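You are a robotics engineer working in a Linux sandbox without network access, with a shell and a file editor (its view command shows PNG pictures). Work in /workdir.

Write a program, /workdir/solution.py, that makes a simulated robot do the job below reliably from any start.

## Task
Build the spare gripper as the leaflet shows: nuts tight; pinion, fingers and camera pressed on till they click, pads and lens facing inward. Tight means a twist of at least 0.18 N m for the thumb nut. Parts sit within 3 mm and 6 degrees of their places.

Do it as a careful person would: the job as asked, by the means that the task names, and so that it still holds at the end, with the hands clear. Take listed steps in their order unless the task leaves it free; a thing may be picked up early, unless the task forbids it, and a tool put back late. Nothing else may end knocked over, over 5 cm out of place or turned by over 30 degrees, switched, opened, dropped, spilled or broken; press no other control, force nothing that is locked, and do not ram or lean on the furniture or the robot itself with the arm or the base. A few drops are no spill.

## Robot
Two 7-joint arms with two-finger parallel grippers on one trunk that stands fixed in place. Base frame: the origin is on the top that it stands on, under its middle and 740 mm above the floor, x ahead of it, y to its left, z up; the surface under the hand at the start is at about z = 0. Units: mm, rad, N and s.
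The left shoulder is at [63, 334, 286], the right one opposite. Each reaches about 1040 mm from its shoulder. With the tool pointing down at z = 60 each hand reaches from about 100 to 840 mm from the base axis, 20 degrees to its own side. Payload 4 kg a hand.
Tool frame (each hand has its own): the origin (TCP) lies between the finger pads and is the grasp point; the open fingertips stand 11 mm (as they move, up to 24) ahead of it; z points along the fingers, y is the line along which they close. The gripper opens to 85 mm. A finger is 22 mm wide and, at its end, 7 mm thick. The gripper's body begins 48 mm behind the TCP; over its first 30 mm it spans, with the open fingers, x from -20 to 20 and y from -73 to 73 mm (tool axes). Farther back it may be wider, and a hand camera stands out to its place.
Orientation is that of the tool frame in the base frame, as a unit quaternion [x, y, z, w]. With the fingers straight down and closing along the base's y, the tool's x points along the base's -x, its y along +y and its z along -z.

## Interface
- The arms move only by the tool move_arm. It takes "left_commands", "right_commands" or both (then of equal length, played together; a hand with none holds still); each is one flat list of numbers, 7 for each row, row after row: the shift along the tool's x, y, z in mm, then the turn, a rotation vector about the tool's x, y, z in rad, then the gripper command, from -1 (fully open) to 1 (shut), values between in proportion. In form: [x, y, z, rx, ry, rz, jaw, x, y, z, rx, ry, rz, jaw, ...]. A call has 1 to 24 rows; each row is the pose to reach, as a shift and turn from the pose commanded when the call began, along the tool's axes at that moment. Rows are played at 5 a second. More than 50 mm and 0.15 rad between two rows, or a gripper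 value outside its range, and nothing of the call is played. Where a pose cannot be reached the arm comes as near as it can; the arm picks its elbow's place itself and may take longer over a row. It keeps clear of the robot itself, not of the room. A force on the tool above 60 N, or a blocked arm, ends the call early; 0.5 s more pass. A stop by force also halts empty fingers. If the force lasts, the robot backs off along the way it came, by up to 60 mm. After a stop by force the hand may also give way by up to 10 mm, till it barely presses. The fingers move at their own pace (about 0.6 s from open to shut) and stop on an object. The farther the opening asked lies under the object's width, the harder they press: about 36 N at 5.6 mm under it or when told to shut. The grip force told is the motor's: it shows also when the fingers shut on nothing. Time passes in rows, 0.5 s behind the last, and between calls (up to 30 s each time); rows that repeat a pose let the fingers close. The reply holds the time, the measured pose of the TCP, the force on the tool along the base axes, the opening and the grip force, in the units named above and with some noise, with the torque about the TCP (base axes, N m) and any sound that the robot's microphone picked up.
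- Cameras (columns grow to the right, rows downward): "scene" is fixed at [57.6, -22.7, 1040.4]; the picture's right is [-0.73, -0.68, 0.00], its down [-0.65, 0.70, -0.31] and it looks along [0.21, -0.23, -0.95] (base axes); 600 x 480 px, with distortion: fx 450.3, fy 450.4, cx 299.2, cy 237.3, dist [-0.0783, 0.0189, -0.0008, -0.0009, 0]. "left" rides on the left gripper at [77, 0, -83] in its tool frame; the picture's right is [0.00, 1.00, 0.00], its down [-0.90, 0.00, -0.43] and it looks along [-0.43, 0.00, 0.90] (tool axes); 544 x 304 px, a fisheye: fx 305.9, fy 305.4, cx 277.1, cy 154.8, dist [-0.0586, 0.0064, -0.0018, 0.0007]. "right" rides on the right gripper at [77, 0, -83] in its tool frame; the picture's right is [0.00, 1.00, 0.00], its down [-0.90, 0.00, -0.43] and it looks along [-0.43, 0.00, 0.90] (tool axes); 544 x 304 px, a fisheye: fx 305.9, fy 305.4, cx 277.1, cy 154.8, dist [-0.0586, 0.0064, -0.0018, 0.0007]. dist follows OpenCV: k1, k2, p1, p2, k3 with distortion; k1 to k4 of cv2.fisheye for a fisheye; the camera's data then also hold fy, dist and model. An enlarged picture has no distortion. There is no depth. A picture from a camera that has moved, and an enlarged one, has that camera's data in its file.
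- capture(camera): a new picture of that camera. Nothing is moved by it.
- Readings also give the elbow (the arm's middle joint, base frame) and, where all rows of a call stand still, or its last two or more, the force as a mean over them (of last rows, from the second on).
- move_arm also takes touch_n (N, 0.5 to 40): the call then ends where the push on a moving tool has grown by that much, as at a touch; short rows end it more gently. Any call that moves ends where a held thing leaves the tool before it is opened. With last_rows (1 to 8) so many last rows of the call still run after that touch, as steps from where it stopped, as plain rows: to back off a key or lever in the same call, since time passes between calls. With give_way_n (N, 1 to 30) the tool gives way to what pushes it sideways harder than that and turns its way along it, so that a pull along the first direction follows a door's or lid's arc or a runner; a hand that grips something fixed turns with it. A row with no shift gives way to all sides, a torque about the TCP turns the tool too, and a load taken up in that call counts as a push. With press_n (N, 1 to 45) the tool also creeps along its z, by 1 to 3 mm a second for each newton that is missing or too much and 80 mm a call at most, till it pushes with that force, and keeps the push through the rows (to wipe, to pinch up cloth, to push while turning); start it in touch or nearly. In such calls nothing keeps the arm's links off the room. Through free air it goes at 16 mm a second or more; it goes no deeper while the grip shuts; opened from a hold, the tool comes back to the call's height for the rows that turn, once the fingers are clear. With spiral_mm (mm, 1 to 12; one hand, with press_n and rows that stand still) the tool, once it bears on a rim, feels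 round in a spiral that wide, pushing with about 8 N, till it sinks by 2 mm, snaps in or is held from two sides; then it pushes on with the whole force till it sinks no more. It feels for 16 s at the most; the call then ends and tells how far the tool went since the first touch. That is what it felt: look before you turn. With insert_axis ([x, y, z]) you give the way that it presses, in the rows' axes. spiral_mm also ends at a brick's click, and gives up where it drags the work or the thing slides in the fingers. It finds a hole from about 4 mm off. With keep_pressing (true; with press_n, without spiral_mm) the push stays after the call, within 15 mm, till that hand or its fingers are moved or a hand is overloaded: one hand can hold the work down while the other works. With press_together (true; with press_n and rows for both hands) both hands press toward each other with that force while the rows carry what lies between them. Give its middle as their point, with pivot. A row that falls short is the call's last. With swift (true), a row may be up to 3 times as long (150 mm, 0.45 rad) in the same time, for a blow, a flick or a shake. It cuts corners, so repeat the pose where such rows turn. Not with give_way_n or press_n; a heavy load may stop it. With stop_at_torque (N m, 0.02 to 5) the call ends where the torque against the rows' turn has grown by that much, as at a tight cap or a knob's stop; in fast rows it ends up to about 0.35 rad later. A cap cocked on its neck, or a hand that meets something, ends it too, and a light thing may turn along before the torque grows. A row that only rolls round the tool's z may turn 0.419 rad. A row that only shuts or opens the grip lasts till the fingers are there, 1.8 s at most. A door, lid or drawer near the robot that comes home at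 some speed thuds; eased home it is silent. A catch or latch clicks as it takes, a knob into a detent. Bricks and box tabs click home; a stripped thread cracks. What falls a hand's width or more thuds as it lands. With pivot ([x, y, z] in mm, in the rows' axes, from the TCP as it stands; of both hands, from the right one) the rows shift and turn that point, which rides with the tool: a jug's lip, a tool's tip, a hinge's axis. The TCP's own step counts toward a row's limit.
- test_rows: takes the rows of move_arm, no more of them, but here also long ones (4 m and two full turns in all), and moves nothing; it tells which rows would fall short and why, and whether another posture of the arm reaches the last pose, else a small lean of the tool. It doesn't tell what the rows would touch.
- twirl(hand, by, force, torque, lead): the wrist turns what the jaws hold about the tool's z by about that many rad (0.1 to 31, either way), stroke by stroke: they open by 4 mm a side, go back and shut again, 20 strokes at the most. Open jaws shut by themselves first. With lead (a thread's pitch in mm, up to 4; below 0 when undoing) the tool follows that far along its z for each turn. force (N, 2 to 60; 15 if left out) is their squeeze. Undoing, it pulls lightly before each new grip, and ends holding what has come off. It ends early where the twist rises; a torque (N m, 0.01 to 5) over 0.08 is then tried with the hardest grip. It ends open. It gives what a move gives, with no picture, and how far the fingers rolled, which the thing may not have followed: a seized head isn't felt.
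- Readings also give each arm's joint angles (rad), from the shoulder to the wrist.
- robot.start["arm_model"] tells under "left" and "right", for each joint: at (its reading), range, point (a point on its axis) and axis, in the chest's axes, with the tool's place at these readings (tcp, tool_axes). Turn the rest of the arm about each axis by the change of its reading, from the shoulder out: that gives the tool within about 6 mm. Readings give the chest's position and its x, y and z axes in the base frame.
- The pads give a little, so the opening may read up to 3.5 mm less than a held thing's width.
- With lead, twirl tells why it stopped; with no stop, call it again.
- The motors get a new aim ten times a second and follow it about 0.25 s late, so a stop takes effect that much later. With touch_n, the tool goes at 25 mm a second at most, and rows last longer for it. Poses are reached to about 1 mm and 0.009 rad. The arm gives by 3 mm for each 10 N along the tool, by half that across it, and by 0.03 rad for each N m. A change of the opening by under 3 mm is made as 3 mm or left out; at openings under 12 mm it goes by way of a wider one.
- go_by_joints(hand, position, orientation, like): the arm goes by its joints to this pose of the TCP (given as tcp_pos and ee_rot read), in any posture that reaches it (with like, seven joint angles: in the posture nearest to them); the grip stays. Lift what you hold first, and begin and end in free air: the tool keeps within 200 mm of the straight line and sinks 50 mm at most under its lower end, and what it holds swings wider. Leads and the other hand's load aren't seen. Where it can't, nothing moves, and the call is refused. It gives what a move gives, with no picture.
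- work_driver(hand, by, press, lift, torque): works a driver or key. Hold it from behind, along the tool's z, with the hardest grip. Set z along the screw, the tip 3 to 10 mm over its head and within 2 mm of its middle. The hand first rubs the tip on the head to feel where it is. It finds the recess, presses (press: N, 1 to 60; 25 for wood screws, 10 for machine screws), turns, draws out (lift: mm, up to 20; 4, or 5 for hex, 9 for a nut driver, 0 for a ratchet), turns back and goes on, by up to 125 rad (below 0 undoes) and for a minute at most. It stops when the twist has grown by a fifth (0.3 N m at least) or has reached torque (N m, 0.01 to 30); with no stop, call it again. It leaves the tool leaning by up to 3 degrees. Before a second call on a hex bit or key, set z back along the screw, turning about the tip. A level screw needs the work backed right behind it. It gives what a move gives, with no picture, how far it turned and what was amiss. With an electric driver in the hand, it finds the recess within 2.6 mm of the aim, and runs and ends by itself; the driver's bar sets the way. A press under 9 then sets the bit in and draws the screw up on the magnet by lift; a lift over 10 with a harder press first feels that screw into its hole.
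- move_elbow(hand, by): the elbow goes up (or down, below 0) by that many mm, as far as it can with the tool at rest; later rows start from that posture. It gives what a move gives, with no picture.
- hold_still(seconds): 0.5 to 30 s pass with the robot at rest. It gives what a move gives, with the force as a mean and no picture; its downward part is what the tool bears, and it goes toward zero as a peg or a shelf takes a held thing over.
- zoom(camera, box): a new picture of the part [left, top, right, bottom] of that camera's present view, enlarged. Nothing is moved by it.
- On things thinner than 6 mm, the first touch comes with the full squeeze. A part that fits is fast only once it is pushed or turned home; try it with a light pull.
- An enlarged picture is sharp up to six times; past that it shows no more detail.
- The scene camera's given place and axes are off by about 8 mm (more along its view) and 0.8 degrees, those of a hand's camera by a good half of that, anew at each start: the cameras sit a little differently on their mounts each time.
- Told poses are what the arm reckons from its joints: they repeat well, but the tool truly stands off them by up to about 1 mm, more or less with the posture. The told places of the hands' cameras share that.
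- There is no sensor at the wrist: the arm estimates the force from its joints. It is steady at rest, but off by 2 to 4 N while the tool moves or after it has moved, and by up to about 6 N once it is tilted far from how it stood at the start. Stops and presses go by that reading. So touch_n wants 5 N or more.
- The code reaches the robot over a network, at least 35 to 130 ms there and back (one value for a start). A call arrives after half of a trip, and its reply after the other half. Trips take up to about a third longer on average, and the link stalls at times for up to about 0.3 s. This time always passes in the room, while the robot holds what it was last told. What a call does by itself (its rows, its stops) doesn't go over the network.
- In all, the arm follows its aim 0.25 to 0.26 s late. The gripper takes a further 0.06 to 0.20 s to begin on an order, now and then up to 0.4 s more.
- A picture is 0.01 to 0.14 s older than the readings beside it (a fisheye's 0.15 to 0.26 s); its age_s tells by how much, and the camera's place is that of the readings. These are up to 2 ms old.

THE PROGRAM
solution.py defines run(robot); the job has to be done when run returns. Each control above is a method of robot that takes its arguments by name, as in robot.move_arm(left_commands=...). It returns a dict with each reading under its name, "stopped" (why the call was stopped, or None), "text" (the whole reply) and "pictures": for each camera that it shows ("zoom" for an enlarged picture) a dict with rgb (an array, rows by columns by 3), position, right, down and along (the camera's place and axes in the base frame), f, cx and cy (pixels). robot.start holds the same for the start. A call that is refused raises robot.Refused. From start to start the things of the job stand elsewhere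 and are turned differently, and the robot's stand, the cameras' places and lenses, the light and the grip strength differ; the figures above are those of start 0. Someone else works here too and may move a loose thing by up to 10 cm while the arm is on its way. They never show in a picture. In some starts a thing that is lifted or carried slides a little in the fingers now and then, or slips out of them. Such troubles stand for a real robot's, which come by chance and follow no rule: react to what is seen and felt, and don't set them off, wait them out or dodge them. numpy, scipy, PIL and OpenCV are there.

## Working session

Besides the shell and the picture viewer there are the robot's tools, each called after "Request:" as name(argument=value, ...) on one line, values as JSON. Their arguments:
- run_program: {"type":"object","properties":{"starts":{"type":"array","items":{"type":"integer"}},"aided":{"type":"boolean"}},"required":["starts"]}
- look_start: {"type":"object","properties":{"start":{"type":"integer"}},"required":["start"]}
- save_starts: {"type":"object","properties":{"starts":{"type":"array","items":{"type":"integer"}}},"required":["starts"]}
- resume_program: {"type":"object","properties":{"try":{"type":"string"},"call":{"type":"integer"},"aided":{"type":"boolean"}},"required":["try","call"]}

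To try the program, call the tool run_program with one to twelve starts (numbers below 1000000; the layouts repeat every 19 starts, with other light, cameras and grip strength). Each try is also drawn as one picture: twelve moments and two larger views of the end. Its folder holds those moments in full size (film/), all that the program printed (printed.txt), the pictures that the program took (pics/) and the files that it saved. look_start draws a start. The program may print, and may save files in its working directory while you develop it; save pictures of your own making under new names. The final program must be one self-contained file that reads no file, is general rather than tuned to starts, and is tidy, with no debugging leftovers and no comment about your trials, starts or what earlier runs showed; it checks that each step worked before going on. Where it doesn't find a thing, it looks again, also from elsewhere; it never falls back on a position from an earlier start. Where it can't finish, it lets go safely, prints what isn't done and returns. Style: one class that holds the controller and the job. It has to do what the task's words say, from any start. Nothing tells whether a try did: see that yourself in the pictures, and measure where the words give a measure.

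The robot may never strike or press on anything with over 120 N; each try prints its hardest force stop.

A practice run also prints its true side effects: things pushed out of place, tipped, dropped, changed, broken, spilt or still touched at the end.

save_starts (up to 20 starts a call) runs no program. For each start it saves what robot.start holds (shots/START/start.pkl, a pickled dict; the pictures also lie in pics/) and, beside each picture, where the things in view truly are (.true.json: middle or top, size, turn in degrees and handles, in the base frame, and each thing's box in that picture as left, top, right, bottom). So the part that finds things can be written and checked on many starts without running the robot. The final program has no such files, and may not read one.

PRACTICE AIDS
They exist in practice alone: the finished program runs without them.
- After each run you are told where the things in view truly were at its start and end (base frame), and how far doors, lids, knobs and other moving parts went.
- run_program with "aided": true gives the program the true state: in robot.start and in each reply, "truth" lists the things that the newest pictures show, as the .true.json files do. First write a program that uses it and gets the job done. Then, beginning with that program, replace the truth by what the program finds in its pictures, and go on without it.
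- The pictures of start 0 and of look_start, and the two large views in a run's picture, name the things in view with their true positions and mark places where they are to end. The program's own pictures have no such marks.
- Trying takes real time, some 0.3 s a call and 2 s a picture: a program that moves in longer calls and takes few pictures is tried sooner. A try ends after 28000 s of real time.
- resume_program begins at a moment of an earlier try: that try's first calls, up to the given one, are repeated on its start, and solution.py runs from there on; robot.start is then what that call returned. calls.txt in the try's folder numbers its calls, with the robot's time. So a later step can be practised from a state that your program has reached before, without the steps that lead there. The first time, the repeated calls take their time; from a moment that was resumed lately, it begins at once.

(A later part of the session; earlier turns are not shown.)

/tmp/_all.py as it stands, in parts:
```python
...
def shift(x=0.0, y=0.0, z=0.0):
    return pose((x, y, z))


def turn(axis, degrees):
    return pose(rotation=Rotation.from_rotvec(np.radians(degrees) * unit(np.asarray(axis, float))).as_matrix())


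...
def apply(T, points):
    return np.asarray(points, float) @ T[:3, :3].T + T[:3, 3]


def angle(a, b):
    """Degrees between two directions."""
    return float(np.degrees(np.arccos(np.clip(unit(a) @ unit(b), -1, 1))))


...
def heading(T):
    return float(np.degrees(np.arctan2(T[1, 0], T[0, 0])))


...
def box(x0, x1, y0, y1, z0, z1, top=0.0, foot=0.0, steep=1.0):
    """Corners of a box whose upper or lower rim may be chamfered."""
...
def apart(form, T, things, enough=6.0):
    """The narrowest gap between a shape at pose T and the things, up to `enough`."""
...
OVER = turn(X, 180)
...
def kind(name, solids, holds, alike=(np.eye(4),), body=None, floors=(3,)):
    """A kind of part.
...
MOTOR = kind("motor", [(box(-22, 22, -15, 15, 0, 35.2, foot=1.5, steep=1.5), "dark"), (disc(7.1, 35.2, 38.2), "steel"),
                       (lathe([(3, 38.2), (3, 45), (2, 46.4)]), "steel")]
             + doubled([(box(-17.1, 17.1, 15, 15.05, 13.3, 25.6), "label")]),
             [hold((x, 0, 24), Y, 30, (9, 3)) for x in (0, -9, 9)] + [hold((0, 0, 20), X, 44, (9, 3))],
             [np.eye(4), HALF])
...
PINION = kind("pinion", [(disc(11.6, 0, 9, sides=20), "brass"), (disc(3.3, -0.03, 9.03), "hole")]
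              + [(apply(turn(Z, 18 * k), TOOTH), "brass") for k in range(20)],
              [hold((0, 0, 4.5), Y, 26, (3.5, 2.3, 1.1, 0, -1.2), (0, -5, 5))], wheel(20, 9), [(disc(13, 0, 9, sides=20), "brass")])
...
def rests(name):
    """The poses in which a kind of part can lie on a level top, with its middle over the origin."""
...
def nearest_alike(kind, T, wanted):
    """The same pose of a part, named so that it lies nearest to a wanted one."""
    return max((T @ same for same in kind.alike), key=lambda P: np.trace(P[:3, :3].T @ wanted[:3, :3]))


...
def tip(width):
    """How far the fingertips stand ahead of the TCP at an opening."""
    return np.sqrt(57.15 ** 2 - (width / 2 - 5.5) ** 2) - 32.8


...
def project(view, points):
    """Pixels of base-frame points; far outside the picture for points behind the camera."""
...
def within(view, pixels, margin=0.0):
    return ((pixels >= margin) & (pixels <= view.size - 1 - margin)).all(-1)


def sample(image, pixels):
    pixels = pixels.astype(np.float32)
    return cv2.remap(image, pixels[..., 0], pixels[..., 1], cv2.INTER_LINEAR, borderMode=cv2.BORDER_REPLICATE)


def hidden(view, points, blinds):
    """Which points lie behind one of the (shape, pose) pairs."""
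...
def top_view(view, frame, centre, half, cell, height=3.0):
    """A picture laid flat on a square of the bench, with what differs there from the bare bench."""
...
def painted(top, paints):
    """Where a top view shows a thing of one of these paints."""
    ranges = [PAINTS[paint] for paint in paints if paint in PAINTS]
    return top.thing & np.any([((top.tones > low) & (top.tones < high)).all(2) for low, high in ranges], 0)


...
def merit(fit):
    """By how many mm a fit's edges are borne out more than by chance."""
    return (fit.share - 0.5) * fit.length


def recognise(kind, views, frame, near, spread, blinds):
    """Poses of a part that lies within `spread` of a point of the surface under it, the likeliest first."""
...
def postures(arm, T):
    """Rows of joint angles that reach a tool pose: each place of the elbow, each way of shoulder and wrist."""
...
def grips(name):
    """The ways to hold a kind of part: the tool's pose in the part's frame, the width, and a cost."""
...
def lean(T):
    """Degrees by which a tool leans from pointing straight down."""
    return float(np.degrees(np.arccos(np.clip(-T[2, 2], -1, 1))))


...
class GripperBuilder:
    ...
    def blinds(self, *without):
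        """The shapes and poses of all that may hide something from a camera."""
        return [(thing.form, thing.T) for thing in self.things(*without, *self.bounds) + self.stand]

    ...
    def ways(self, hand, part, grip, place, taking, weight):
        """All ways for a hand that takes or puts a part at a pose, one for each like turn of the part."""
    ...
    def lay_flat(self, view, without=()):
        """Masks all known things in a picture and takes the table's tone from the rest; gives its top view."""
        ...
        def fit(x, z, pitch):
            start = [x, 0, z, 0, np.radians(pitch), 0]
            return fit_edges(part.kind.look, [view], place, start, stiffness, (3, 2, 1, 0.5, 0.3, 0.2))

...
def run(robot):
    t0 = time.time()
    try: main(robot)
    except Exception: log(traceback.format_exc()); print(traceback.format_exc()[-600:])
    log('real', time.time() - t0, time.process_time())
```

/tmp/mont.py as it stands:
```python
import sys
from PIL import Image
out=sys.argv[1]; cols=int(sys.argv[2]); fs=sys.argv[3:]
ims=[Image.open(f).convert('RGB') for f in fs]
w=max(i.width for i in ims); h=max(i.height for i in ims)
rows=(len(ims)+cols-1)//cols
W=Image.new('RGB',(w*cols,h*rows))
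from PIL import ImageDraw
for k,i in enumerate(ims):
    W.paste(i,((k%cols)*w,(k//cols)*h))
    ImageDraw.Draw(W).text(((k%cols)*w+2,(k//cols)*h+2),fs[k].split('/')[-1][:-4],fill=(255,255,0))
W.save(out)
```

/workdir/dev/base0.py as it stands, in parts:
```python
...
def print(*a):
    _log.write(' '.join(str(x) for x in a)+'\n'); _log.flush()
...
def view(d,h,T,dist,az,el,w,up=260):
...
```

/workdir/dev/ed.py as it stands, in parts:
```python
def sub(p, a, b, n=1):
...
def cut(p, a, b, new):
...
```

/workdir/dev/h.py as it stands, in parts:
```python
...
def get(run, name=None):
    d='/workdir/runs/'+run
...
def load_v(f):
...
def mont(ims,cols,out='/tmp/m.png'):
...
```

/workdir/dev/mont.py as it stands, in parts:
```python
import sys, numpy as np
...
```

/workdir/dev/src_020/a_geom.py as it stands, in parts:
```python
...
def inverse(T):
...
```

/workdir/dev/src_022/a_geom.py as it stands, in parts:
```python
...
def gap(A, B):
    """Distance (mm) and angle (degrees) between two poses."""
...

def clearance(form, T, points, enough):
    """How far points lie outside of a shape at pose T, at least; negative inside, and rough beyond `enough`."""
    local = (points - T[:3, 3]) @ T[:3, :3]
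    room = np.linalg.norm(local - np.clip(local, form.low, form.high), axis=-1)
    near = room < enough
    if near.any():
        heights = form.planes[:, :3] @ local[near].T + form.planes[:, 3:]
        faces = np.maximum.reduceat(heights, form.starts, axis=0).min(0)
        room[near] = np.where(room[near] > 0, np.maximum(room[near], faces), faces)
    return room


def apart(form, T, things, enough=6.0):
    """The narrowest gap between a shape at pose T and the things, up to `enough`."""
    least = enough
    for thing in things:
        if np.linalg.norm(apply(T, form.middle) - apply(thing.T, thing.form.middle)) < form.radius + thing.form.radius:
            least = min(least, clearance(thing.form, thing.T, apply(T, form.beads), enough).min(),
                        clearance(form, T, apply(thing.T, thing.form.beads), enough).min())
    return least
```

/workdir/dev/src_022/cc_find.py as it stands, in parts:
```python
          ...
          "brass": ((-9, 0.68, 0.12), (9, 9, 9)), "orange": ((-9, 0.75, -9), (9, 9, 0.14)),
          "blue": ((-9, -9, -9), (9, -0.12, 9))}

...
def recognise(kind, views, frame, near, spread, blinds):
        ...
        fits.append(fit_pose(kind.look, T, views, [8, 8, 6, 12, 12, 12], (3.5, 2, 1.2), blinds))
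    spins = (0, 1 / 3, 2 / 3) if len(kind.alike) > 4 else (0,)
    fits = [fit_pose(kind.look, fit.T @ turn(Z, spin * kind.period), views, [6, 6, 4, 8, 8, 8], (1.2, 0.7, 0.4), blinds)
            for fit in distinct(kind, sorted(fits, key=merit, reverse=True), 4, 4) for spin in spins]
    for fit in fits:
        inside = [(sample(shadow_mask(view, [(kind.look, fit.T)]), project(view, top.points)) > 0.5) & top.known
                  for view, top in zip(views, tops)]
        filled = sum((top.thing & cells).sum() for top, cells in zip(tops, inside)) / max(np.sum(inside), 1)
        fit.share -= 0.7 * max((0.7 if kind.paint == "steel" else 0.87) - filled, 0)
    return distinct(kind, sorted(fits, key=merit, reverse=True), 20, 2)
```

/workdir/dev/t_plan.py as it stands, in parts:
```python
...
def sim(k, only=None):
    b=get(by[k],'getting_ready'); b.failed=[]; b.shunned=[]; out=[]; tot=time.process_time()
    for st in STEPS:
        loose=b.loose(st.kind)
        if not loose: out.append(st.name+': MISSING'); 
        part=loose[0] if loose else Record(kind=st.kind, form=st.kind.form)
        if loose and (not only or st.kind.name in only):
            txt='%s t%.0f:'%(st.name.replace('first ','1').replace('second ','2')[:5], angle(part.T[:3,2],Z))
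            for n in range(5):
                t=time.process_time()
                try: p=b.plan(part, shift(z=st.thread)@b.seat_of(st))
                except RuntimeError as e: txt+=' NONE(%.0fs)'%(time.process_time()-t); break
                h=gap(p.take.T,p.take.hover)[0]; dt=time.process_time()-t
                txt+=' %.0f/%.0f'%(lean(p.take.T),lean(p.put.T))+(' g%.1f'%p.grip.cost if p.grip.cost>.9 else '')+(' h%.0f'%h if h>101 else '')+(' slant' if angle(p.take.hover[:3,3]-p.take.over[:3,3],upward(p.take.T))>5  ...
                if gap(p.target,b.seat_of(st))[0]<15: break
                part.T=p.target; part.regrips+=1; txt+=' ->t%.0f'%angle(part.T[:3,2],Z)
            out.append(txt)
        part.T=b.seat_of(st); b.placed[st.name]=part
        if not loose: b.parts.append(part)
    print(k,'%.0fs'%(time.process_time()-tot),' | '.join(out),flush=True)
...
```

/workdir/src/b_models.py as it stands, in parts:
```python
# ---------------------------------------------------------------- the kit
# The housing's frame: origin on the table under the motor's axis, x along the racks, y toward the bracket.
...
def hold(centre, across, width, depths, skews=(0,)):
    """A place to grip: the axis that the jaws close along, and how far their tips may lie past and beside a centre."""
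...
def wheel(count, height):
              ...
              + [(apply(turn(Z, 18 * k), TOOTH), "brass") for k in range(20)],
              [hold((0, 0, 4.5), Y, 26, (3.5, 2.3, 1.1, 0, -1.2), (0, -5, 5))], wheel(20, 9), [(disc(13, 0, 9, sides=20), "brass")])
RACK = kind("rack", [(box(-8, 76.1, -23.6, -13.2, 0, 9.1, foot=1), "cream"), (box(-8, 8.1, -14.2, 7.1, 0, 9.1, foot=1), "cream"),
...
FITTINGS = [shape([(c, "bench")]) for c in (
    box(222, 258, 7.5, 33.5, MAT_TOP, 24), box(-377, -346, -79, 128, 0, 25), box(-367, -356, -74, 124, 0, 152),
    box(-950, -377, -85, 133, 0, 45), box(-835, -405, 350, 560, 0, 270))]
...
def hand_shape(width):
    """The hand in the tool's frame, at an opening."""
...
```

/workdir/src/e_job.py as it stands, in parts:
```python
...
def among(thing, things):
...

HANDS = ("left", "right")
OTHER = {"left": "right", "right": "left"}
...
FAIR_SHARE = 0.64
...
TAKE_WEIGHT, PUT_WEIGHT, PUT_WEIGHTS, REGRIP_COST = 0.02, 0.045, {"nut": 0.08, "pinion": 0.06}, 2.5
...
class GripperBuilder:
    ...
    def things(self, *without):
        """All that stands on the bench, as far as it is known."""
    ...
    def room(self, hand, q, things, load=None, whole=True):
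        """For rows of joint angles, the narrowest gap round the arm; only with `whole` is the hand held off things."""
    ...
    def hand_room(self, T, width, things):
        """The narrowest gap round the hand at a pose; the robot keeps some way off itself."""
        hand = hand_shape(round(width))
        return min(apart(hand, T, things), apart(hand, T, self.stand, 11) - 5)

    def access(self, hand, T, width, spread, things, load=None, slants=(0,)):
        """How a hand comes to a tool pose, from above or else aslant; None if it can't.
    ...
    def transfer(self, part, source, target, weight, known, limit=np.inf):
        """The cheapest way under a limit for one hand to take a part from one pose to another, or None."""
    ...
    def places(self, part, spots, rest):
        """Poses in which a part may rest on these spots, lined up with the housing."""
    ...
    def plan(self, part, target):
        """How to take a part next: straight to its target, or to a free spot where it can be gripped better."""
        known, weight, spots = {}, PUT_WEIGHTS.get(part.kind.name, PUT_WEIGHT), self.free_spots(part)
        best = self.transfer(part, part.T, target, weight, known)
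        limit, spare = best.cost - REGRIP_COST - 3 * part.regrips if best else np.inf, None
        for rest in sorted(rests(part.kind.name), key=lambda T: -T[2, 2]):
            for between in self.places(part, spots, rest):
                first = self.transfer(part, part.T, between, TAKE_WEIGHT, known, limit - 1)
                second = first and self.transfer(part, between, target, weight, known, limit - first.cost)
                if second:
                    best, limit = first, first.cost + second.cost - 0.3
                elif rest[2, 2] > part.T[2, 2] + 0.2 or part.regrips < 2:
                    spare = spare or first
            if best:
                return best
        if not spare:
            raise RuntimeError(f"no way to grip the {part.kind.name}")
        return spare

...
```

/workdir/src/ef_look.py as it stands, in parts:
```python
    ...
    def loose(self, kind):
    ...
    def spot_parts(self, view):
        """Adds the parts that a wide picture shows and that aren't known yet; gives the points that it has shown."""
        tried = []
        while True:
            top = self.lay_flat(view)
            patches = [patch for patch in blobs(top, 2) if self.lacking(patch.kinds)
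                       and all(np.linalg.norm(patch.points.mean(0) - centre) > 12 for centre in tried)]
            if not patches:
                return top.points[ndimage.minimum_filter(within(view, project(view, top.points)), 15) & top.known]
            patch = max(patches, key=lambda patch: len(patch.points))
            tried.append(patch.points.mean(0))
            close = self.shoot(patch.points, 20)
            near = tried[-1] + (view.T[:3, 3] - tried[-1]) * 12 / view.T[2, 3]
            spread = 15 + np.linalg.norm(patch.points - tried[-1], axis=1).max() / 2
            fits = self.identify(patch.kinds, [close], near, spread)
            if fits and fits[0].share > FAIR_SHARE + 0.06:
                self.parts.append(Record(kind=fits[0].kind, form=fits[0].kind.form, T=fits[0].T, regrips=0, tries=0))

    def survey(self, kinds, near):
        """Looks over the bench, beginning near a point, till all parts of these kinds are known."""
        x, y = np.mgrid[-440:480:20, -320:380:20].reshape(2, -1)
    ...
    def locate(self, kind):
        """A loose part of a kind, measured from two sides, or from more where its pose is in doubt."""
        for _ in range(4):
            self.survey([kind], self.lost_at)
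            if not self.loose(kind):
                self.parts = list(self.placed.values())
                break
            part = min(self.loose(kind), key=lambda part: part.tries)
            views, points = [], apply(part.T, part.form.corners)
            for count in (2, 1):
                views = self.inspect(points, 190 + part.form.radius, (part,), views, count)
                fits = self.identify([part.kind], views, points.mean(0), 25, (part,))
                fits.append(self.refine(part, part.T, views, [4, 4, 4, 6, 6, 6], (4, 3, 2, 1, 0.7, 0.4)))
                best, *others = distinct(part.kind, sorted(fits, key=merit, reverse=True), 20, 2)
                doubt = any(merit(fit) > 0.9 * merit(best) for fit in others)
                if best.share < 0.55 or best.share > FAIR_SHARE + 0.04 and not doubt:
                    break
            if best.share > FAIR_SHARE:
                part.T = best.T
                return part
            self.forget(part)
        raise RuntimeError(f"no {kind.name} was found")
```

```bash
cd /workdir && python dev/mont.py -s 0.6 /tmp/m.png 3 runs/022_start13/f007_0_ident.jpg runs/022_start5/f021_0_ident.jpg runs/022_start7/f004_0_ident.jpg runs/022_start7/f026_0_ident.jpg runs/022_start7/f029_0_ident.jpg runs/022_start7/f041_0_ident.jpg; grep -h "^ident" runs/022_start7/log.txt | head -42 | cut -c1-150
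```

```text
ident 3 [167.  96.  15.] ['motor', 'cover'] cover 0.94/221 cover 0.93/217 motor 0.55/12 TRUE [ 0.9 -0.4 -0.3] tilt 0 cpu 1.05
ident 4 [ 20. 139.  15.] ['motor', 'cover', 'camera'] camera 0.84/59 camera 0.84/59 motor 0.42/-35 TRUE [-127.6 -339.9   -3.9] tilt 0 cpu 1.32
ident 5 [  44. -182.   15.] ['finger'] finger 0.84/133 finger 0.57/21 TRUE [ 0.8 -1.   0.7] tilt 92 cpu 0.47
ident 6 [175. 171.  15.] ['finger'] finger 0.92/144 finger 0.65/42 TRUE [ 0.4  0.3 -1.8] tilt 92 cpu 0.43
ident 7 [-179.  170.   15.] ['motor', 'rack', 'cover', 'nut', 'camera'] rack 0.87/147 rack 0.71/68 camera 0.72/14 TRUE [ 0.5  1.8 -2.9] tilt 0 cpu 1.8
ident 8 [ 40. 145.  15.] ['motor', 'cover'] cover -0.61/-0 cover -0.61/-0 motor 0.30/-34 TRUE [ -42.7 -263.2  -21.5] tilt 0 cpu 0.72
ident 9 [ 33. 182.  15.] ['pinion'] pinion 0.81/109 pinion 0.53/7 TRUE [ 2.   0.9 -3.6] tilt 0 cpu 0.41
ident 11 [-170.   34.   15.] ['rack', 'nut', 'camera'] rack 0.78/119 rack 0.65/44 nut 0.36/-17 TRUE [ 0.4  0.2 -0.6] tilt 0 cpu 1.14
ident 12 [-301.  243.   15.] ['motor', 'rack', 'cover', 'nut', 'camera'] nut 0.98/54 nut 0.58/16 cover -0.61/-0 TRUE [ 0.1  0.6 -0.9] tilt 0 cpu 1.59
ident 13 [-192.  -85.   15.] ['nut'] nut 0.93/64 nut 0.56/13 TRUE [-0.4 -0.3 -0.5] tilt 0 cpu 0.37
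ident 15 [360.   9.  15.] ['motor', 'rack', 'cover', 'nut', 'camera'] camera 0.41/-21 camera 0.42/-22 nut 0.23/-33 TRUE [-4.5 -2.8 -7.2] tilt 0 cpu 2.
ident 16 [245. -25.  15.] ['bracket'] bracket 0.95/69 bracket 0.95/68 bracket 0.54/6 TRUE [2.4 0.1 2. ] tilt 0 cpu 0.71
ident 17 [176. 199.  15.] ['motor', 'cover', 'nut', 'camera'] nut 0.53/2 nut 0.45/-5 camera 0.36/-26 TRUE [-268.5  372.1   -0.8] tilt 0 cpu 1.81
ident 18 [ 38. 153.  15.] ['motor', 'cover'] cover 0.65/13 cover 0.78/12 motor 0.57/6 TRUE [  18.6 -223.4   11.2] tilt 0 cpu 1.18
ident 22 [187. 183.  15.] ['motor', 'cover', 'nut', 'camera'] nut 0.49/-1 nut 0.45/-3 cover 0.44/-5 TRUE [-246.5  377.4    3.5] tilt 0 cpu 1.86
ident 23 [354. 373.  15.] ['motor', 'cover', 'nut', 'camera'] motor -0.61/-0 cover 0.00/-0 cover -0.61/-0 TRUE [-230.2  290.9    2.8] tilt 0 cpu 1.12
ident 25 [359.  14.  15.] ['motor', 'rack', 'cover', 'nut', 'camera'] camera 0.78/72 camera 0.60/27 cover -0.61/-0 TRUE [ 0.8  0.3 -0.5] tilt 0 cpu 2.
ident 26 [380.  20.  15.] ['motor', 'cover'] cover 0.75/70 cover 0.75/36 cover -0.61/-0 TRUE [66.4 70.7 -0.2] tilt 0 cpu 0.74
ident 29 [189. 198.  15.] ['motor', 'cover', 'nut', 'camera'] cover 0.83/78 cover 0.58/10 nut 0.38/-11 TRUE [-20.7   1.8   2.7] tilt 0 cpu 1.72
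ident 30 [350. 437.  15.] ['motor', 'cover'] cover -0.61/-0 cover -0.61/-0 cover -0.61/-0 TRUE [-319.3   44.3    3.7] tilt 0 cpu 0.70
ident 33 [ 36. 110.  15.] ['motor', 'rack', 'cover', 'nut', 'camera'] nut 0.61/8 nut 0.52/1 rack 0.48/-3 TRUE [-190.2  223.4   -2.2] tilt 0 cpu 2.37
ident 34 [ 36. 150.  15.] ['motor', 'cover'] motor 0.46/-10 cover -0.00/-49 motor 0.27/-56 TRUE [0.5 0.9 1.1] tilt 0 cpu 1.00
ident 35 [170. 199.  15.] ['motor', 'cover', 'nut', 'camera'] nut 0.56/4 nut 0.40/-6 camera 0.33/-25 TRUE [-274.2  352.6    1.7] tilt 0 cpu 1.58
ident 36 [351.  38.  15.] ['motor', 'cover'] cover -0.61/-0 cover -0.61/-0 motor 0.04/-80 TRUE [ 82.1 284.2   2. ] tilt 0 cpu 0.95
ident 38 [ 42. 142.  15.] ['motor', 'cover', 'nut', 'camera'] motor 0.64/23 cover -0.61/-0 cover -0.61/-0 TRUE [3.2 1.9 9.6] tilt 0 cpu 1.75
ident 41 [ 29. 106.  15.] ['motor', 'rack', 'cover', 'nut', 'camera'] camera 0.78/45 camera 0.79/43 cover 0.54/10 TRUE [-111.  -330.8   -0.1] tilt 0 c
ident 42 [ 39. 153.  15.] ['motor', 'cover'] motor 0.53/5 cover -0.35/-0 cover 0.00/-0 TRUE [-3.1 -5.8  2.1] tilt 0 cpu 1.10
ident 45 [538.  65.  15.] ['motor', 'rack', 'cover', 'nut', 'camera'] camera 0.25/-33 cover 0.39/-37 cover 0.39/-40 TRUE [-183.9  206.1   -4.1] tilt 0
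ident 48 [ 34. 152.  15.] ['motor', 'cover'] motor 0.35/-36 cover 0.25/-83 cover 0.18/-86 TRUE [-1.3 -0.2 -2.3] tilt 0 cpu 1.11
ident 50 [184. 192.  15.] ['motor', 'cover', 'camera'] camera 0.26/-37 motor 0.33/-39 camera 0.31/-39 TRUE [-178.2 -179.3   -1.8] tilt 0 cpu 1.51
ident 51 [368.  30.  15.] ['motor', 'cover'] motor 0.09/-62 cover -0.19/-79 cover -0.15/-110 TRUE [119.9 336.5   2.9] tilt 0 cpu 0.86
ident 53 [-334.  531.   15.] ['motor', 'rack', 'cover', 'nut', 'camera'] cover 0.52/2 cover 0.51/0 cover 0.35/-6 TRUE [-462.9 -591.    10.7] tilt 0 cp
ident 54 [-122.  532.   15.] ['motor', 'rack', 'cover', 'nut', 'camera'] cover 0.56/12 cover 0.47/-8 rack 0.44/-17 TRUE [-460.9 -323.6  -10.9] tilt 0 
ident 56 [ 39. 147.  15.] ['motor', 'cover', 'camera'] camera 0.45/-4 camera 0.31/-17 motor 0.42/-19 TRUE [-127.2 -328.5   -2. ] tilt 0 cpu 1.07
ident 59 [184. 196.  15.] ['motor', 'cover', 'nut', 'camera'] nut 0.43/-6 nut 0.42/-7 camera 0.36/-31 TRUE [-268.9  376.4   -0.3] tilt 0 cpu 1.93
ident 60 [352. 393.  15.] ['motor', 'cover'] motor 0.16/-30 motor 0.17/-34 cover 0.18/-37 TRUE [-277.2  314.6    1.1] tilt 0 cpu 1.15
ident 61 [374.  34.  15.] ['motor', 'cover'] cover -0.61/-0 cover -0.61/-0 cover -0.61/-0 TRUE [105.6  74.1   3.2] tilt 0 cpu 0.64
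ident 65 [171. 201.  15.] ['motor', 'cover', 'nut', 'camera'] nut 0.44/-5 nut 0.31/-18 camera 0.38/-21 TRUE [-271.1  367.9   -0.8] tilt 0 cpu 2.27
ident 66 [ 39. 153.  15.] ['motor', 'cover'] cover -0.61/-0 cover -0.61/-0 cover 0.41/-7 TRUE [ 23.7 -63.5   3.1] tilt 0 cpu 1.21
ident 67 [353.  41.  15.] ['motor', 'cover'] cover -0.61/-0 motor 0.17/-56 motor 0.04/-93 TRUE [131.9  85.   19.2] tilt 0 cpu 1.24
ident 69 [ 39. 147.  15.] ['motor', 'cover', 'camera'] camera 0.38/-12 camera 0.37/-17 cover 0.05/-24 TRUE [-128.5 -326.5   -0.5] tilt 0 cpu 1.64
ident 73 [ 43. 143.  15.] ['motor', 'cover', 'nut', 'camera'] camera 0.44/-6 camera 0.42/-8 nut 0.34/-10 TRUE [-124.5 -328.2   -5.4] tilt 0 cpu 1.85
```

View /tmp/m.png

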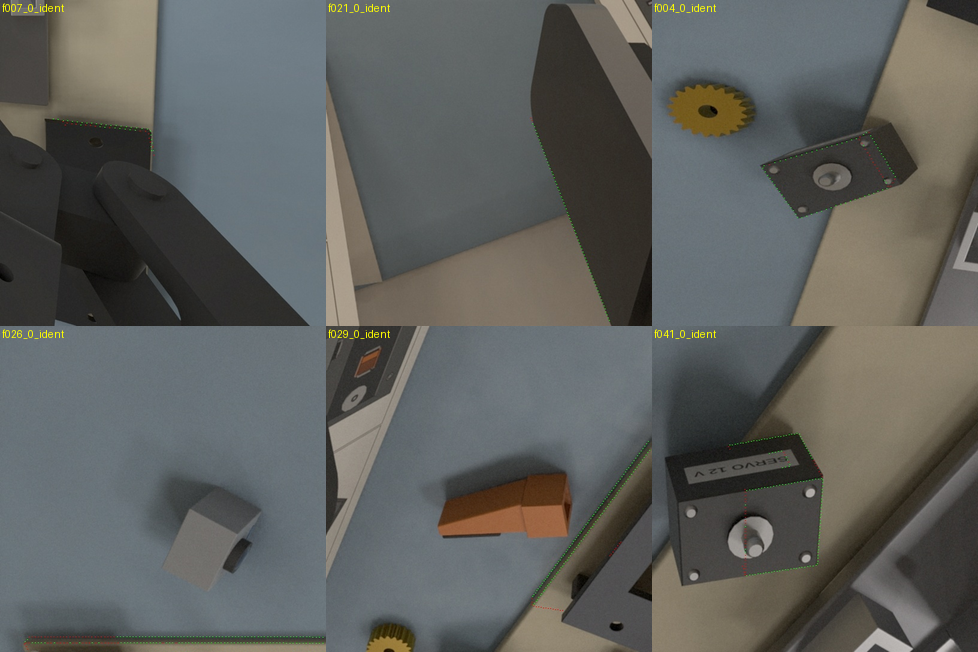

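```bash
cd /workdir && cat > /tmp/d1.py <<'EOF'
exec(open('/workdir/dev/h.py').read())
b=get('022_start7','getting_ready'); b.parts=[]
ims=[]
for f,near in (('f004',(20,139)),('f041',(29,106))):
    v=load_v('/workdir/runs/022_start7/%s_0_ident.v'%f); b.lay_flat(v); near=apply(b.site,[*near,3])
    for spread in (25,45):
        F=recognise(MOTOR,[v],b.site,near,spread,b.blinds()); print(f,spread,[(round(x.share,2),round(merit(x)),apply(inverse(b.site)@x.T,MOTOR.form.middle).round(),round(angle(x.T[:3,2],Z))) for x in F])
    top=top_view(v,b.site,apply(inverse(b.site),near),70,1,3); own=painted(top,set(MOTOR.look.paints))
    ev=np.where(own,1,np.where(top.thing,-.1,-.7)*top.known)
    ims+=[cv2.resize(sample(v.rgb,project(v,top.points)),None,fx=2,fy=2), cv2.resize(np.dstack([(ev+1)*127]*3).astype('uint8'),None,fx=2,fy=2), cv2.resize(np.dstack([np.clip(top.tones[...,1]*300+60,0,255)]*3).astype('uint8'),None,fx=2,fy=2)]
    print(v.table)
mont(ims,3)
EOF
python /tmp/d1.py
```

```text
f004 25 [(0.42, -27, array([ 20., 139.,  21.]), 88), (0.39, -48, array([ 21., 143.,  12.]), 75)]
f004 45 [(0.41, -29, array([ 20., 139.,  21.]), 88), (0.41, -41, array([ 21., 143.,  13.]), 74)]
[ 4.5  -0.17  0.02]
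f041 25 [(0.88, 174, array([ 23., 130.,  31.]), 0), (0.67, 66, array([ 24., 135.,  30.]), 176)]
f041 45 [(0.88, 174, array([ 23., 130.,  31.]), 0), (0.67, 66, array([ 24., 135.,  30.]), 176)]
[ 4.36 -0.16  0.02]
```

View /tmp/m.png

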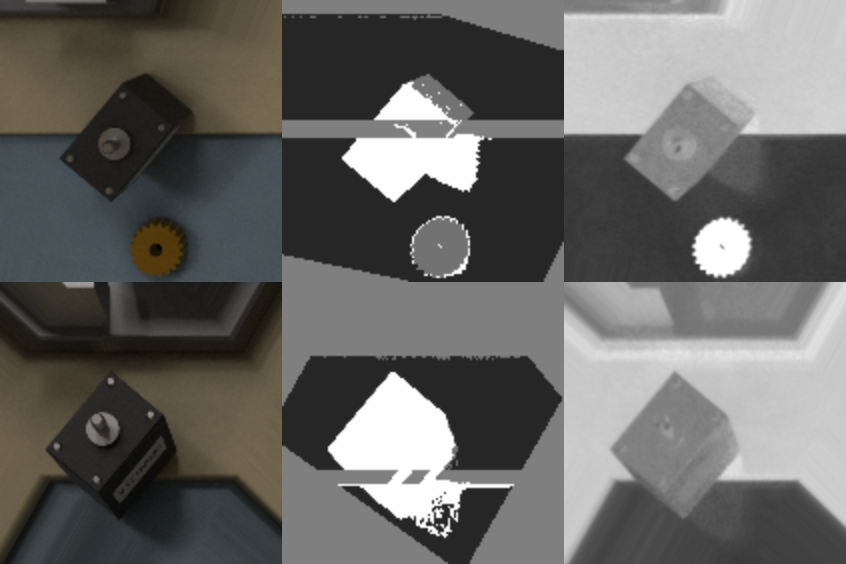

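```bash
cd /workdir && cat > /tmp/p3.py <<'EOF'
exec(open('/workdir/dev/ed.py').read())
C='src/cc_find.py'
sub(C, '''        fit.share -= 0.7 * max((0.7 if kind.paint == "steel" else 0.87) - filled, 0)
''', '''        beads = apply(fit.T, form.beads)
        shown = max((within(view, project(view, beads)) & ~hidden(view, beads, view.blinds + blinds)).mean() for view in views)
        fit.share -= 0.7 * max((0.7 if kind.paint == "steel" else 0.87) - filled, 0) + max(0.6 - shown, 0)
''')
sub(C, '''          "blue": ((-9, -9, -9), (9, -0.12, 9))}''', '''          "blue": ((-9, -9, -9), (9, -0.12, 9)), "label": ((-9, 0.05, -0.1), (-0.9, 0.6, 0.09))}''')
L='src/ef_look.py'
sub(L, '''            if fits and fits[0].share > FAIR_SHARE + 0.06:
                self.parts.append(Record(kind=fits[0].kind, form=fits[0].kind.form, T=fits[0].T, regrips=0, tries=0))
''', '''            if fits and fits[0].share > FAIR_SHARE + 0.06:
                part = Record(kind=fits[0].kind, form=fits[0].kind.form, T=fits[0].T, regrips=0, tries=0)
                if not any(other.kind is part.kind and clash(part, other) for other in self.parts):
                    self.parts.append(part)
''')
sub(L, '''                part.T = best.T
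''', '''                part.T = best.T
                self.parts = [other for other in self.parts
                              if other is part or among(other, self.placed.values()) or not clash(part, other)]
''')
sub('src/e_job.py', '''HANDS = (''', '''def clash(a, b):
    """Whether two parts would lie in each other."""
    return np.linalg.norm(apply(a.T, a.form.middle) - apply(b.T, b.form.middle)) < 10 or apart(a.form, a.T, [b]) < -4


def upright(kind, T):
    """How nearly a part stands the right way up, from -1 to 1."""
    return nearest_up(kind, T)


HANDS = (''')
sub('src/e_job.py', 'return nearest_up(kind, T)', 'return max((T @ same)[2, 2] for same in kind.alike)')
cut('src/e_job.py', '        for rest in sorted(rests(part.kind.name), key=lambda T: -T[2, 2]):', '            if best:\n                return best', '''        for rest, drop in itertools.product(rests(part.kind.name), (0, 3)):
            gain = upright(part.kind, rest) - upright(part.kind, part.T)
            for between in self.places(part, spots, shift(z=drop) @ rest) if gain > -0.5 and (gain < 0.5 or not drop) else ():
                first = self.transfer(part, part.T, between, TAKE_WEIGHT, known, limit - 1)
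                second = first and self.transfer(part, shift(z=-drop) @ between, target, weight, known, limit - first.cost)
                if second:
                    best, limit = first, first.cost + second.cost - 0.3
                elif gain > 0.5 or part.regrips < 2:
                    spare = spare or first
''')
EOF
python /tmp/p3.py; cat > /tmp/d2.py <<'EOF'
exec(open('/workdir/dev/h.py').read())
b=get('022_start9','motor'); p=b.loose(PINION)[0]; th=b.things(p); c=apply(p.T,p.form.middle); res=[]
for yaw in range(0,360,9):
  for pitch in range(-30,31,6):
    for roll in range(-18,19,6):
        T=shift(*c)@b.site@shift(*-apply(inverse(b.site),b.site[:3,3]))
        T=shift(*c)@turn(Z,heading(b.site)+yaw)@OVER@turn(Y,pitch)@turn(X,roll)@shift(z=2-tip(26))
        r=min(b.hand_room(shift(z=h)@T,34,th) for h in (0,20,50))
        if r>1.5: res.append((round(r,1),yaw,pitch,roll,round(90-angle(T[:3,1],p.T[:3,2])),[round(b.room(h,q,th,whole=False).max()) if len(q:=postures(b.arms[h],T)) else None for h in HANDS], bool(b.access('left',shift(z=2)@T,26,8,th,None,(0,35,-35)))))
for r in sorted(res,key=lambda r:-r[0]+abs(r[2])/10+abs(r[4])/10)[:25]: print(r)
print(len(res), sum(r[-1] for r in res))
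EOF
python /tmp/d2.py; python /tmp/d1.py | head -2
```

```text
(np.float64(2.6), 9, -6, -18, 13, [None, 60], False)
(np.float64(4.6), 117, -12, 18, -30, [None, 69], False)
(np.float64(1.9), 27, -12, -18, 8, [None, 46], False)
(np.float64(2.0), 36, -18, -18, 6, [None, 41], False)
(np.float64(4.4), 108, -18, 18, -31, [None, 74], False)
(np.float64(1.7), 18, -12, -18, 10, [None, 62], False)
(np.float64(2.5), 126, -6, 18, -28, [None, 68], False)
(np.float64(2.3), 108, -24, 18, -30, [None, 68], False)
8 0
f004 25 [(0.88, 102, array([ 21., 131.,  27.]), 1), (0.56, 15, array([ 24., 129.,  24.]), 90)]
f004 45 [(0.88, 102, array([ 21., 131.,  27.]), 1), (0.77, 81, array([ 24., 129.,  28.]), 177)]
```

```bash
cd /workdir && export OMP_NUM_THREADS=1 OPENBLAS_NUM_THREADS=1; (python dev/t_plan.py 9 pinion > /tmp/o1.txt 2>&1 & cat > /tmp/d3.py <<'EOF'
__name__='x'
exec(open('/workdir/dev/t_plan.py').read())
import cProfile,pstats
cProfile.run("sim(3,['pinion','finger','nut'])",'/tmp/prof')
pstats.Stats('/tmp/prof').sort_stats('cumtime').print_stats(16)
EOF
python /tmp/d3.py | cut -c1-150; wait); cat /tmp/o1.txt
```

```text
3 113s pinio t15: 12/15 (20s) | 1nut t1: 30/30 (20s) | 2nut t0: 15/15 (8s) | 1fing t92: 32/60 (12s) ->t0 23/22 | 2fing t92: 2/3 (36s) ->t93 33/60 (14s
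Fri Dec 25 17:57:08 2026    /tmp/prof

         57583258 function calls (57583256 primitive calls) in 113.233 seconds

   Ordered by: cumulative time
   List reduced from 245 to 16 due to restriction <16>

   ncalls  tottime  percall  cumtime  percall filename:lineno(function)
        1    0.000    0.000  113.233  113.233 {built-in method builtins.exec}
        1    0.000    0.000  113.233  113.233 <string>:1(<module>)
        1    0.010    0.010  113.233  113.233 <string>:6(sim)
        8    0.004    0.001  113.196   14.149 /tmp/_all.py:1312(plan)
      777    0.342    0.000  112.947    0.145 /tmp/_all.py:1263(transfer)
    24567    0.050    0.000  110.842    0.005 /tmp/_all.py:1265(ends)
     8229    0.138    0.000  110.783    0.013 /tmp/_all.py:1252(ways)
    15637    1.003    0.000  110.151    0.007 /tmp/_all.py:1218(access)
   829373   12.579    0.000   49.975    0.000 /tmp/_all.py:136(clearance)
    76526    2.295    0.000   49.869    0.001 /tmp/_all.py:148(apart)
    25888    0.064    0.000   41.089    0.002 /tmp/_all.py:1213(hand_room)
    15983    7.190    0.000   35.772    0.002 /tmp/_all.py:1022(room)
  2935072   24.516    0.000   24.516    0.000 {method 'reduce' of 'numpy.ufunc' objects}
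    20300    2.895    0.000   21.249    0.001 /tmp/_all.py:818(postures)


9 21s pinio t14: NONE(21s)
```

```bash
cd /workdir && cat > /tmp/p4.py <<'EOF'
exec(open('/workdir/dev/ed.py').read())
cut('src/a_geom.py', 'def clearance(', '# ---------------------------------------------------------------- the kit' if 0 else None, '''def clearance(form, T, points, enough):
    """How far points lie outside of a shape at pose T, at least; negative inside, and rough beyond `enough`."""
    local = (points - T[:3, 3]) @ T[:3, :3]
    room = np.sqrt(np.maximum(np.abs(local - form.middle) - (form.high - form.middle), 0) ** 2 @ np.ones(3))
    near = room < enough
    if near.any():
        heights = form.planes[:, :3] @ local[near].T + form.planes[:, 3:]
        faces = np.maximum.reduceat(heights, form.starts, axis=0).min(0)
        room[near] = np.where(room[near] > 0, np.maximum(room[near], faces), faces)
    return room


def apart(form, T, things, enough=6.0):
    """The narrowest gap between a shape at pose T and the things, up to `enough`."""
    least, beads, middle = enough, apply(T, form.beads), apply(T, [form.middle])
    for thing in things:
        if clearance(thing.form, thing.T, middle, 0)[0] < form.radius:
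            least = min(least, clearance(thing.form, thing.T, beads, enough).min(),
                        clearance(form, T, apply(thing.T, thing.form.beads), enough).min())
    return least
''')
EOF
python /tmp/p4.py; tail -5 src/a_geom.py; head -3 src/b_models.py; cat > /tmp/d2.py <<'EOF'
exec(open('/workdir/dev/h.py').read())
b=get('022_start9','motor'); b.failed=[]; p=b.loose(PINION)[0]; th=b.things(p); c=apply(p.T,p.form.middle); res=[]
for g in grips('pinion'):
    for w in b.ways('right',p,g,p.T,True,.02):
        low=apply(g.T,hand_shape(26).corners)[:,2]; 
        print('cost %.1f lean %.0f rel %.0f'%(g.cost,lean(w.T),lean(g.T)),'dir',(w.T[:3,2]@b.site[:3,:3]).round(2),'low',low.min().round(1),low.max().round(1),'hov %.0f'%gap(w.T,w.hover)[0], '%.1f'%w.total)
EOF
python /tmp/d2.py
```

```text
    for thing in things:
        if clearance(thing.form, thing.T, middle, 0)[0] < form.radius:
            least = min(least, clearance(thing.form, thing.T, beads, enough).min(),
                        clearance(form, T, apply(thing.T, thing.form.beads), enough).min())
    return least
# ---------------------------------------------------------------- the kit
# The housing's frame: origin on the table under the motor's axis, x along the racks, y toward the bracket.

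cost 3.0 lean 33 rel 142 dir [-0.14 -0.53 -0.84] low -219.2 12.0 hov 127 2.8
cost 3.0 lean 33 rel 142 dir [-0.14 -0.53 -0.84] low -219.2 12.0 hov 127 2.8
```

```bash
cd /workdir && cat > /tmp/d2.py <<'EOF'
exec(open('/workdir/dev/h.py').read())
b=get('022_start9','motor'); b.failed=[]; p=b.loose(PINION)[0]; th=b.things(p); c=apply(p.T,p.form.middle); res=[]
print(apply(inverse(b.site),c), p.T[:3,2]@b.site[:3,:3])
P=nearest_alike(PINION,p.T,b.site); P=P@turn(Z,-heading(inverse(b.site)@P))
for yaw in range(0,360,18):
    row=[]
    for pitch in (-60,-50,-40,-30,-20,20,30,40,50,60):
        T=P@turn(Z,yaw)@shift(z=4.5)@OVER@turn(Y,pitch)@shift(np.sign(pitch)*5,0,-1-tip(26))
        H=hand_shape(34); r1=apart(H,T,th,15); r2=apart(H,T,b.stand,15); fl=apart(hand_shape(26),T,b.floors)
        arm=max([b.room(h,q,th,whole=False).max() if len(q:=postures(b.arms[h],T)) else -99 for h in HANDS])
        if r1>-3 and r2>2: row.append('p%d: things %.0f stand %.0f floor %.1f arm %.0f'%(pitch,r1,r2,fl,arm))
    if row: print(yaw,row)
EOF
python /tmp/d2.py; ls runs/022_start9/f0*ident.jpg | tail -3
```

```text
[-301.1   -41.72   11.99] [-0.25  0.03  0.97]
36 ['p-20: things -1 stand 4 floor 6.0 arm 62']
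54 ['p-60: things 8 stand 4 floor -2.9 arm 77', 'p-50: things 14 stand 4 floor 5.0 arm 58', 'p-40: things 5 stand 6 floor 5.9 arm 55']
72 ['p-60: things -2 stand 12 floor -13.0 arm 37']
234 ['p40: things 2 stand 6 floor 5.9 arm 55', 'p50: things 12 stand 4 floor 5.0 arm 59', 'p60: things 14 stand 4 floor 4.2 arm 78']
252 ['p60: things -2 stand 12 floor 3.3 arm 38']
runs/022_start9/f038_1_ident.jpg
runs/022_start9/f040_0_ident.jpg
runs/022_start9/f040_1_ident.jpg
```

```bash
cd /workdir && cat > /tmp/p5.py <<'EOF'
exec(open('/workdir/dev/ed.py').read())
sub('src/b_models.py', '[hold((0, 0, 4.5), Y, 26, (3.5, 2.3, 1.1, 0, -1.2), (0, -5, 5))], wheel(20, 9)', '[hold((0, 0, 4.5), apply(turn(Z, yaw), Y), 26, (3.5, 2.3, 1.1, -0.2), (0, -4, 4, -8, 8)) for yaw in (0, 9)],\n              wheel(20, 9)')
sub('src/b_models.py', 'box(-377, -346, -79, 128, 0, 25), box(-367, -356, -74, 124, 0, 152)', 'box(-377, -347, -79, 128, 0, 24), box(-367, -358, -73, 123, 0, 151)')
sub('src/e_job.py', 'apart(hand, T, self.stand, 11) - 5)', 'apart(hand, T, self.stand, 9) - 3)')
sub('src/e_job.py', 'rests(part.kind.name), (0, 3))', 'rests(part.kind.name), (0, 4))')
sub('src/e_job.py', '''        limit, spare = best.cost - REGRIP_COST - 3 * part.regrips if best else np.inf, None
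''', '''        limit, spare = best.cost - REGRIP_COST - 3 * part.regrips if best else np.inf, None
        if limit < 5:
            return best
''')
sub('dev/t_plan.py', "+(' g%.1f'", "+' c%.0f'%p.cost+(' g%.1f'")
EOF
python /tmp/p5.py; export OMP_NUM_THREADS=1 OPENBLAS_NUM_THREADS=1; (timeout 560 python dev/t_plan.py 0 1 2 3 4 6 pinion finger motor > /tmp/o1.txt 2>&1 &  timeout 560 python dev/t_plan.py 9 8 11 12 13 10 pinion finger motor > /tmp/o2.txt 2>&1; wait); cat /tmp/o1.txt /tmp/o2.txt
```

```text
0 67s motor t169: 39/53 c7 (30s) ->t90 60/30 c7 | pinio t19: 14/8 c2 | 1fing t86: 11/5 c1 (14s) ->t93 55/38 c8 | 2fing t93: 3/3 c1 (18s) ->t93 55/37 c9
1 4s motor t0: 0/0 c1 | pinio t1: 1/0 c1 | 1fing t92: 32/60 c11 | 2fing t93: 41/53 c6 ->t0 0/0 c1
2 8s motor t1: 6/8 c3 slant (7s) ->t0 0/0 c1 h205 | pinio t1: 1/0 c0 | 1fing t93: 56/38 c8 | 2fing t92: 32/60 c5 ->t0 0/0 c1
3 65s motor t0: 15/15 c3 | pinio t15: 17/22 c4 (27s) | 1fing t92: 32/60 c6 (6s) ->t0 23/22 c4 | 2fing t92: 2/3 c1 (20s) ->t93 33/60 c6 (8s) ->t0 8/7 c2
4 23s motor t90: 45/45 c6 (4s) ->t0 0/0 c1 | pinio t0: 0/0 c2 g1.7 | 1fing t93: 33/60 c11 | 2fing t92: 2/3 c1 (16s) ->t93 55/38 c9
6 5s motor t8: 8/0 c1 | pinio t2: 2/0 c3 g2.0 | 1fing t93: 55/38 c9 | 2fing t97: 44/53 c6 ->t0 0/0 c1
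9 9s motor t0: 0/0 c1 | pinio t14: 7/7 c2 h130 (4s) | 1fing t92: 54/38 c8 | 2fing t94: 49/45 c5 ->t0 0/0 c1
8 27s motor t0: 0/0 c0 | pinio t27: 9/30 c5 (8s) | 1fing t93: 41/53 c6 ->t0 0/0 c0 | 2fing t92: 2/3 c2 (17s) ->t93 48/45 c9
11 12s motor t10: 10/0 c4 slant (5s) ->t0 8/7 c2 | pinio t1: 7/7 c2 | 1fing t93: 55/38 c8 | 2fing t97: 37/60 c6 ->t0 0/0 c1
12 9s motor t0: 0/0 c1 | pinio t17: 17/0 c4 g2.1 h165 (6s) | 1fing t92: 55/38 c8 | 2fing t92: 47/45 c6 ->t0 0/0 c1
13 47s motor t152: 2/60 c5 g1.1 (42s) ->t90 45/45 c6 ->t0 0/0 c1 | pinio t0: 8/7 c3 h130 | 1fing t92: 47/45 c9 | 2fing t92: 32/60 c6 ->t0 0/0 c1
10 42s motor t1: 1/0 c1 | pinio t1: 23/22 c5 slant (18s) | 1fing t92: 9/10 c2 (23s) ->t93 55/38 c9 | 2fing t94: 56/38 c9 slant ->t0 0/0 c0
```

```bash
cd /workdir && awk '/===== bracket/{p=1} p' runs/022_start12/log.txt | sed 's/ M \[[^]]*\]//' | grep -v "hold_\|test_" | cut -c1-190 | head -42; grep -n "zoom" runs/022_start12/calls.txt | tail -40 | head -22 | cut -c1-100
```

```text
===== bracket 1374.40
  #762 1376.90 go_by l  [265.61  74.02 179.21] lean 30 F [-0.3, 0.0, -0.8] w 85.20 g 0.00 [ 0.31  0.69 -0.02  1.43 -0.59  1.04  0.55] 
  #765 1381.40 go_by l  [233.85   6.9  193.5 ] lean 0 F [1.5, 2.0, 0.2] w 85.20 g 0.10 [ 0.7   0.75 -0.02  1.11  0.02  1.28  1.37] 
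ident 126 [241.  19.  65.] ['bracket'] bracket 0.90/135 bracket 0.90/134 bracket 0.79/70 TRUE [ 0.3 -0.   0.1] tilt 0 cpu 1.15
fit 127 bracket share 0.90 len 335 change [-0.34  0.55  0.11 -0.24 -0.19  0.51]
LOCATED bracket [240.39  19.7   47.02] tilt 0 TRUE [ 0.3 -0.   0.1] tilt 0
plan 0.18 left leans 0.09 0.01 w 24 to [-0.  60.1 22. ] cpu 0.25
  #768 1386.40 go_by l  [240.59  19.68 128.21] lean 0 F [1.3, 0.2, 1.2] w 85.20 g 0.10 [ 0.69  0.81 -0.    1.22  0.    1.12  0.88] 
  #770 1388.10 move_ l  [240.49  19.18 128.31] lean 0 F [0.9, -0.4, 0.0] w 36.40 g 0.10  
fit 128 bracket share 0.88 len 135 change [ 0.11 -0.11  0.   -0.07 -0.01 -0.  ]
  #772 1389.00 move_ l  [240.39  19.18 109.11] lean 0 F [2.1, 0.4, -1.6] w 36.40 g 0.10  
  #773 1391.20 move_ l {'touch_n': 10} [240.5   19.68  73.01] lean 0 F [1.1, 0.2, 0.8] w 36.40 g 0.00  
  #774 1392.40 move_ l  [240.5   19.68  73.11] lean 0 F [1.1, 0.0, 1.2] w 24.10 g 39.00  
  #775 1393.50 move_ l {'touch_n': 18} [241.1   19.87  85.51] lean 0 F [0.7, 1.1, -2.8] w 24.10 g 38.60  
  #776 1394.90 move_ l  [240.29  19.68 129.31] lean 0 F [0.6, 0.0, -0.1] w 24.10 g 39.10  
TROUBLE bracket: the bracket lies askew in the jaws
SAVED trouble777 call 777
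  #779 1399.00 go_by l  [160.35 -40.64 125.19] lean 0 F [2.0, 1.7, -0.1] w 24.10 g 38.60 [ 0.85  0.78 -0.02  1.3   0.02  1.06  0.7 ] 
TROUBLE bracket: the bracket lies askew in the jaws
SAVED trouble782 call 782
  #784 1404.80 go_by l  [ -41.1  -149.27  137.36] lean 0 F [-1.1, 0.1, -0.2] w 0.00 g 27.20 [ 1.24  0.76 -0.05  1.29  0.03  1.09  0.29] stopped (left hand): the held thing left the tool; the
STOPPED 784 go_by_joints stopped (left hand): the held thing left the tool; the commanded pose is now the measured one
SWING left [1.237, 0.759, -0.049, 1.292, 0.031, 1.089, 0.291] [1.338, 0.757, -0.0, 1.289, -0.0, 1.096, 0.232] [0.405, -0.398, 1.175, 1.555, 0.374, 1.735, -0.506]
TROUBLE bracket: the left arm was stopped on its way: stopped (left hand): the held thing left the tool; the commanded pose is now the measured one
SAVED trouble784 call 784
  #786 1407.20 move_ l  [ -35.8  -148.29  136.16] lean 0 F [1.1, 0.8, -0.7] w 24.80 g 0.00  
  #787 1411.10 go_by l  [ -24.32 -155.31  184.26] lean 0 F [1.4, -0.2, -1.2] w 24.80 g 0.00 [ 1.24  0.74 -0.    1.17  0.    1.23 -0.72] 
  #790 1415.30 go_by l  [ -85.12 -112.47  169.84] lean 30 F [2.7, -1.2, 1.4] w 24.80 g 0.00 [ 1.5   0.44 -0.01  1.95  0.78  0.46 -0.12] 
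ident 129 [ -36. -148.   56.] ['bracket'] bracket 0.97/163 bracket 0.97/163 bracket 0.78/99 TRUE [ 0.4  1.9 -0.2] tilt 90 cpu 1.27
fit 130 bracket share 0.15 len 355 change [0.76 1.31 0.98 0.96 1.5  0.13]
LOCATED bracket [ -16.11 -180.6     4.24] tilt 90 TRUE [ 0.4  1.9 -0.2] tilt 90
plan 0.99 left leans 0.10 0.00 w 24 to [-179.91   -2.5    10.  ] cpu 0.56
  #793 1421.00 go_by l  [  61.32 -259.7   270.18] lean 36 F [0.5, -0.2, 2.0] w 24.80 g 0.10 [ 1.07  0.66 -0.41  1.29  0.81  0.8  -0.17] 
  #794 1423.10 go_by l  [ -15.9  -194.83  103.16] lean 0 F [3.3, 0.8, -0.2] w 24.80 g 0.10 [ 0.94  1.04 -0.79  1.07  0.7   1.27 -0.08] 
  #796 1424.20 move_ l  [ -16.4  -195.03  102.96] lean 0 F [3.5, 1.4, 0.5] w 36.00 g 0.10  
fit 131 bracket share 0.77 len 212 change [ 0.02 -0.01 -0.98  0.   -0.01 -0.02]
  #798 1425.30 move_ l  [ -16.49 -194.03   63.36] lean 0 F [1.2, 1.8, 0.9] w 36.00 g 0.00  
  #799 1427.50 move_ l {'touch_n': 10} [ -16.18 -193.74   27.36] lean 0 F [1.3, 2.4, 1.1] w 36.00 g 0.10  
  #800 1428.70 move_ l  [ -16.18 -193.83   28.26] lean 0 F [1.9, 2.5, 0.0] w 24.10 g 39.00  
  #801 1429.90 move_ l {'touch_n': 18} [ -16.28 -194.63   40.26] lean 0 F [0.3, 1.3, -2.2] w 24.10 g 38.30  
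  #802 1431.60 move_ l  [ -16.1  -194.73   99.96] lean 0 F [1.1, 0.7, 0.3] w 0.00 g 31.10  stopped in row 6 (left hand): the held thing left the tool; the commanded pose is now the measured 
STOPPED 802 move_arm stopped in row 6 (left hand): the held thing left the tool; the commanded pose is now the measured one
667:667 1211.7 s zoom
671:671 1219.0 s zoom
677:677 1226.3 s zoom
682:682 1232.7 s zoom
689:689 1243.3 s zoom
693:693 1257.5 s zoom
703:703 1289.4 s zoom
709:709 1297.6 s zoom
715:715 1309.2 s zoom
723:723 1324.1 s zoom
726:726 1332.1 s zoom
730:730 1337.7 s zoom
736:736 1345.2 s zoom
740:740 1350.1 s zoom
742:742 1350.4 s zoom
758:758 1370.1 s zoom
761:761 1374.5 s zoom
764:764 1378.1 s zoom
767:767 1382.6 s zoom
771:771 1388.1 s zoom
777:777 1395.0 s zoom
782:782 1400.2 s zoom
```

```bash
cd /workdir && ls runs/022_start12/pics | tail -22 | tr '\n' ' '; grep -c "zoom\|capture" runs/022_start12/calls.txt; grep "zoom\|capture" runs/022_start12/calls.txt | tail -22 | tr '\n' ';'; ls runs/022_start12/pics/*.png | wc -l
```

```text
886_zoom.json 886_zoom.png 894_zoom.json 894_zoom.png 897_zoom.json 897_zoom.png 902_zoom.json 902_zoom.png 915_zoom.json 915_zoom.png 918_zoom.json 918_zoom.png 923_zoom.json 923_zoom.png 934_zoom.json 934_zoom.png 938_zoom.json 938_zoom.png 943_zoom.json 943_zoom.png 946_zoom.json 946_zoom.png 159
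767 1382.6 s zoom;771 1388.1 s zoom;777 1395.0 s zoom;782 1400.2 s zoom;789 1412.2 s zoom;792 1416.5 s zoom;797 1424.3 s zoom;808 1441.2 s zoom;811 1452.1 s zoom;815 1461.7 s zoom;821 1468.9 s zoom;826 1473.9 s zoom;834 1486.8 s zoom;837 1498.6 s zoom;842 1508.4 s zoom;855 1527.6 s zoom;858 1539.4 s zoom;862 1549.7 s zoom;873 1565.4 s zoom;877 1579.5 s zoom;882 1591.2 s zoom;885 1602.2 s zoom;162
```

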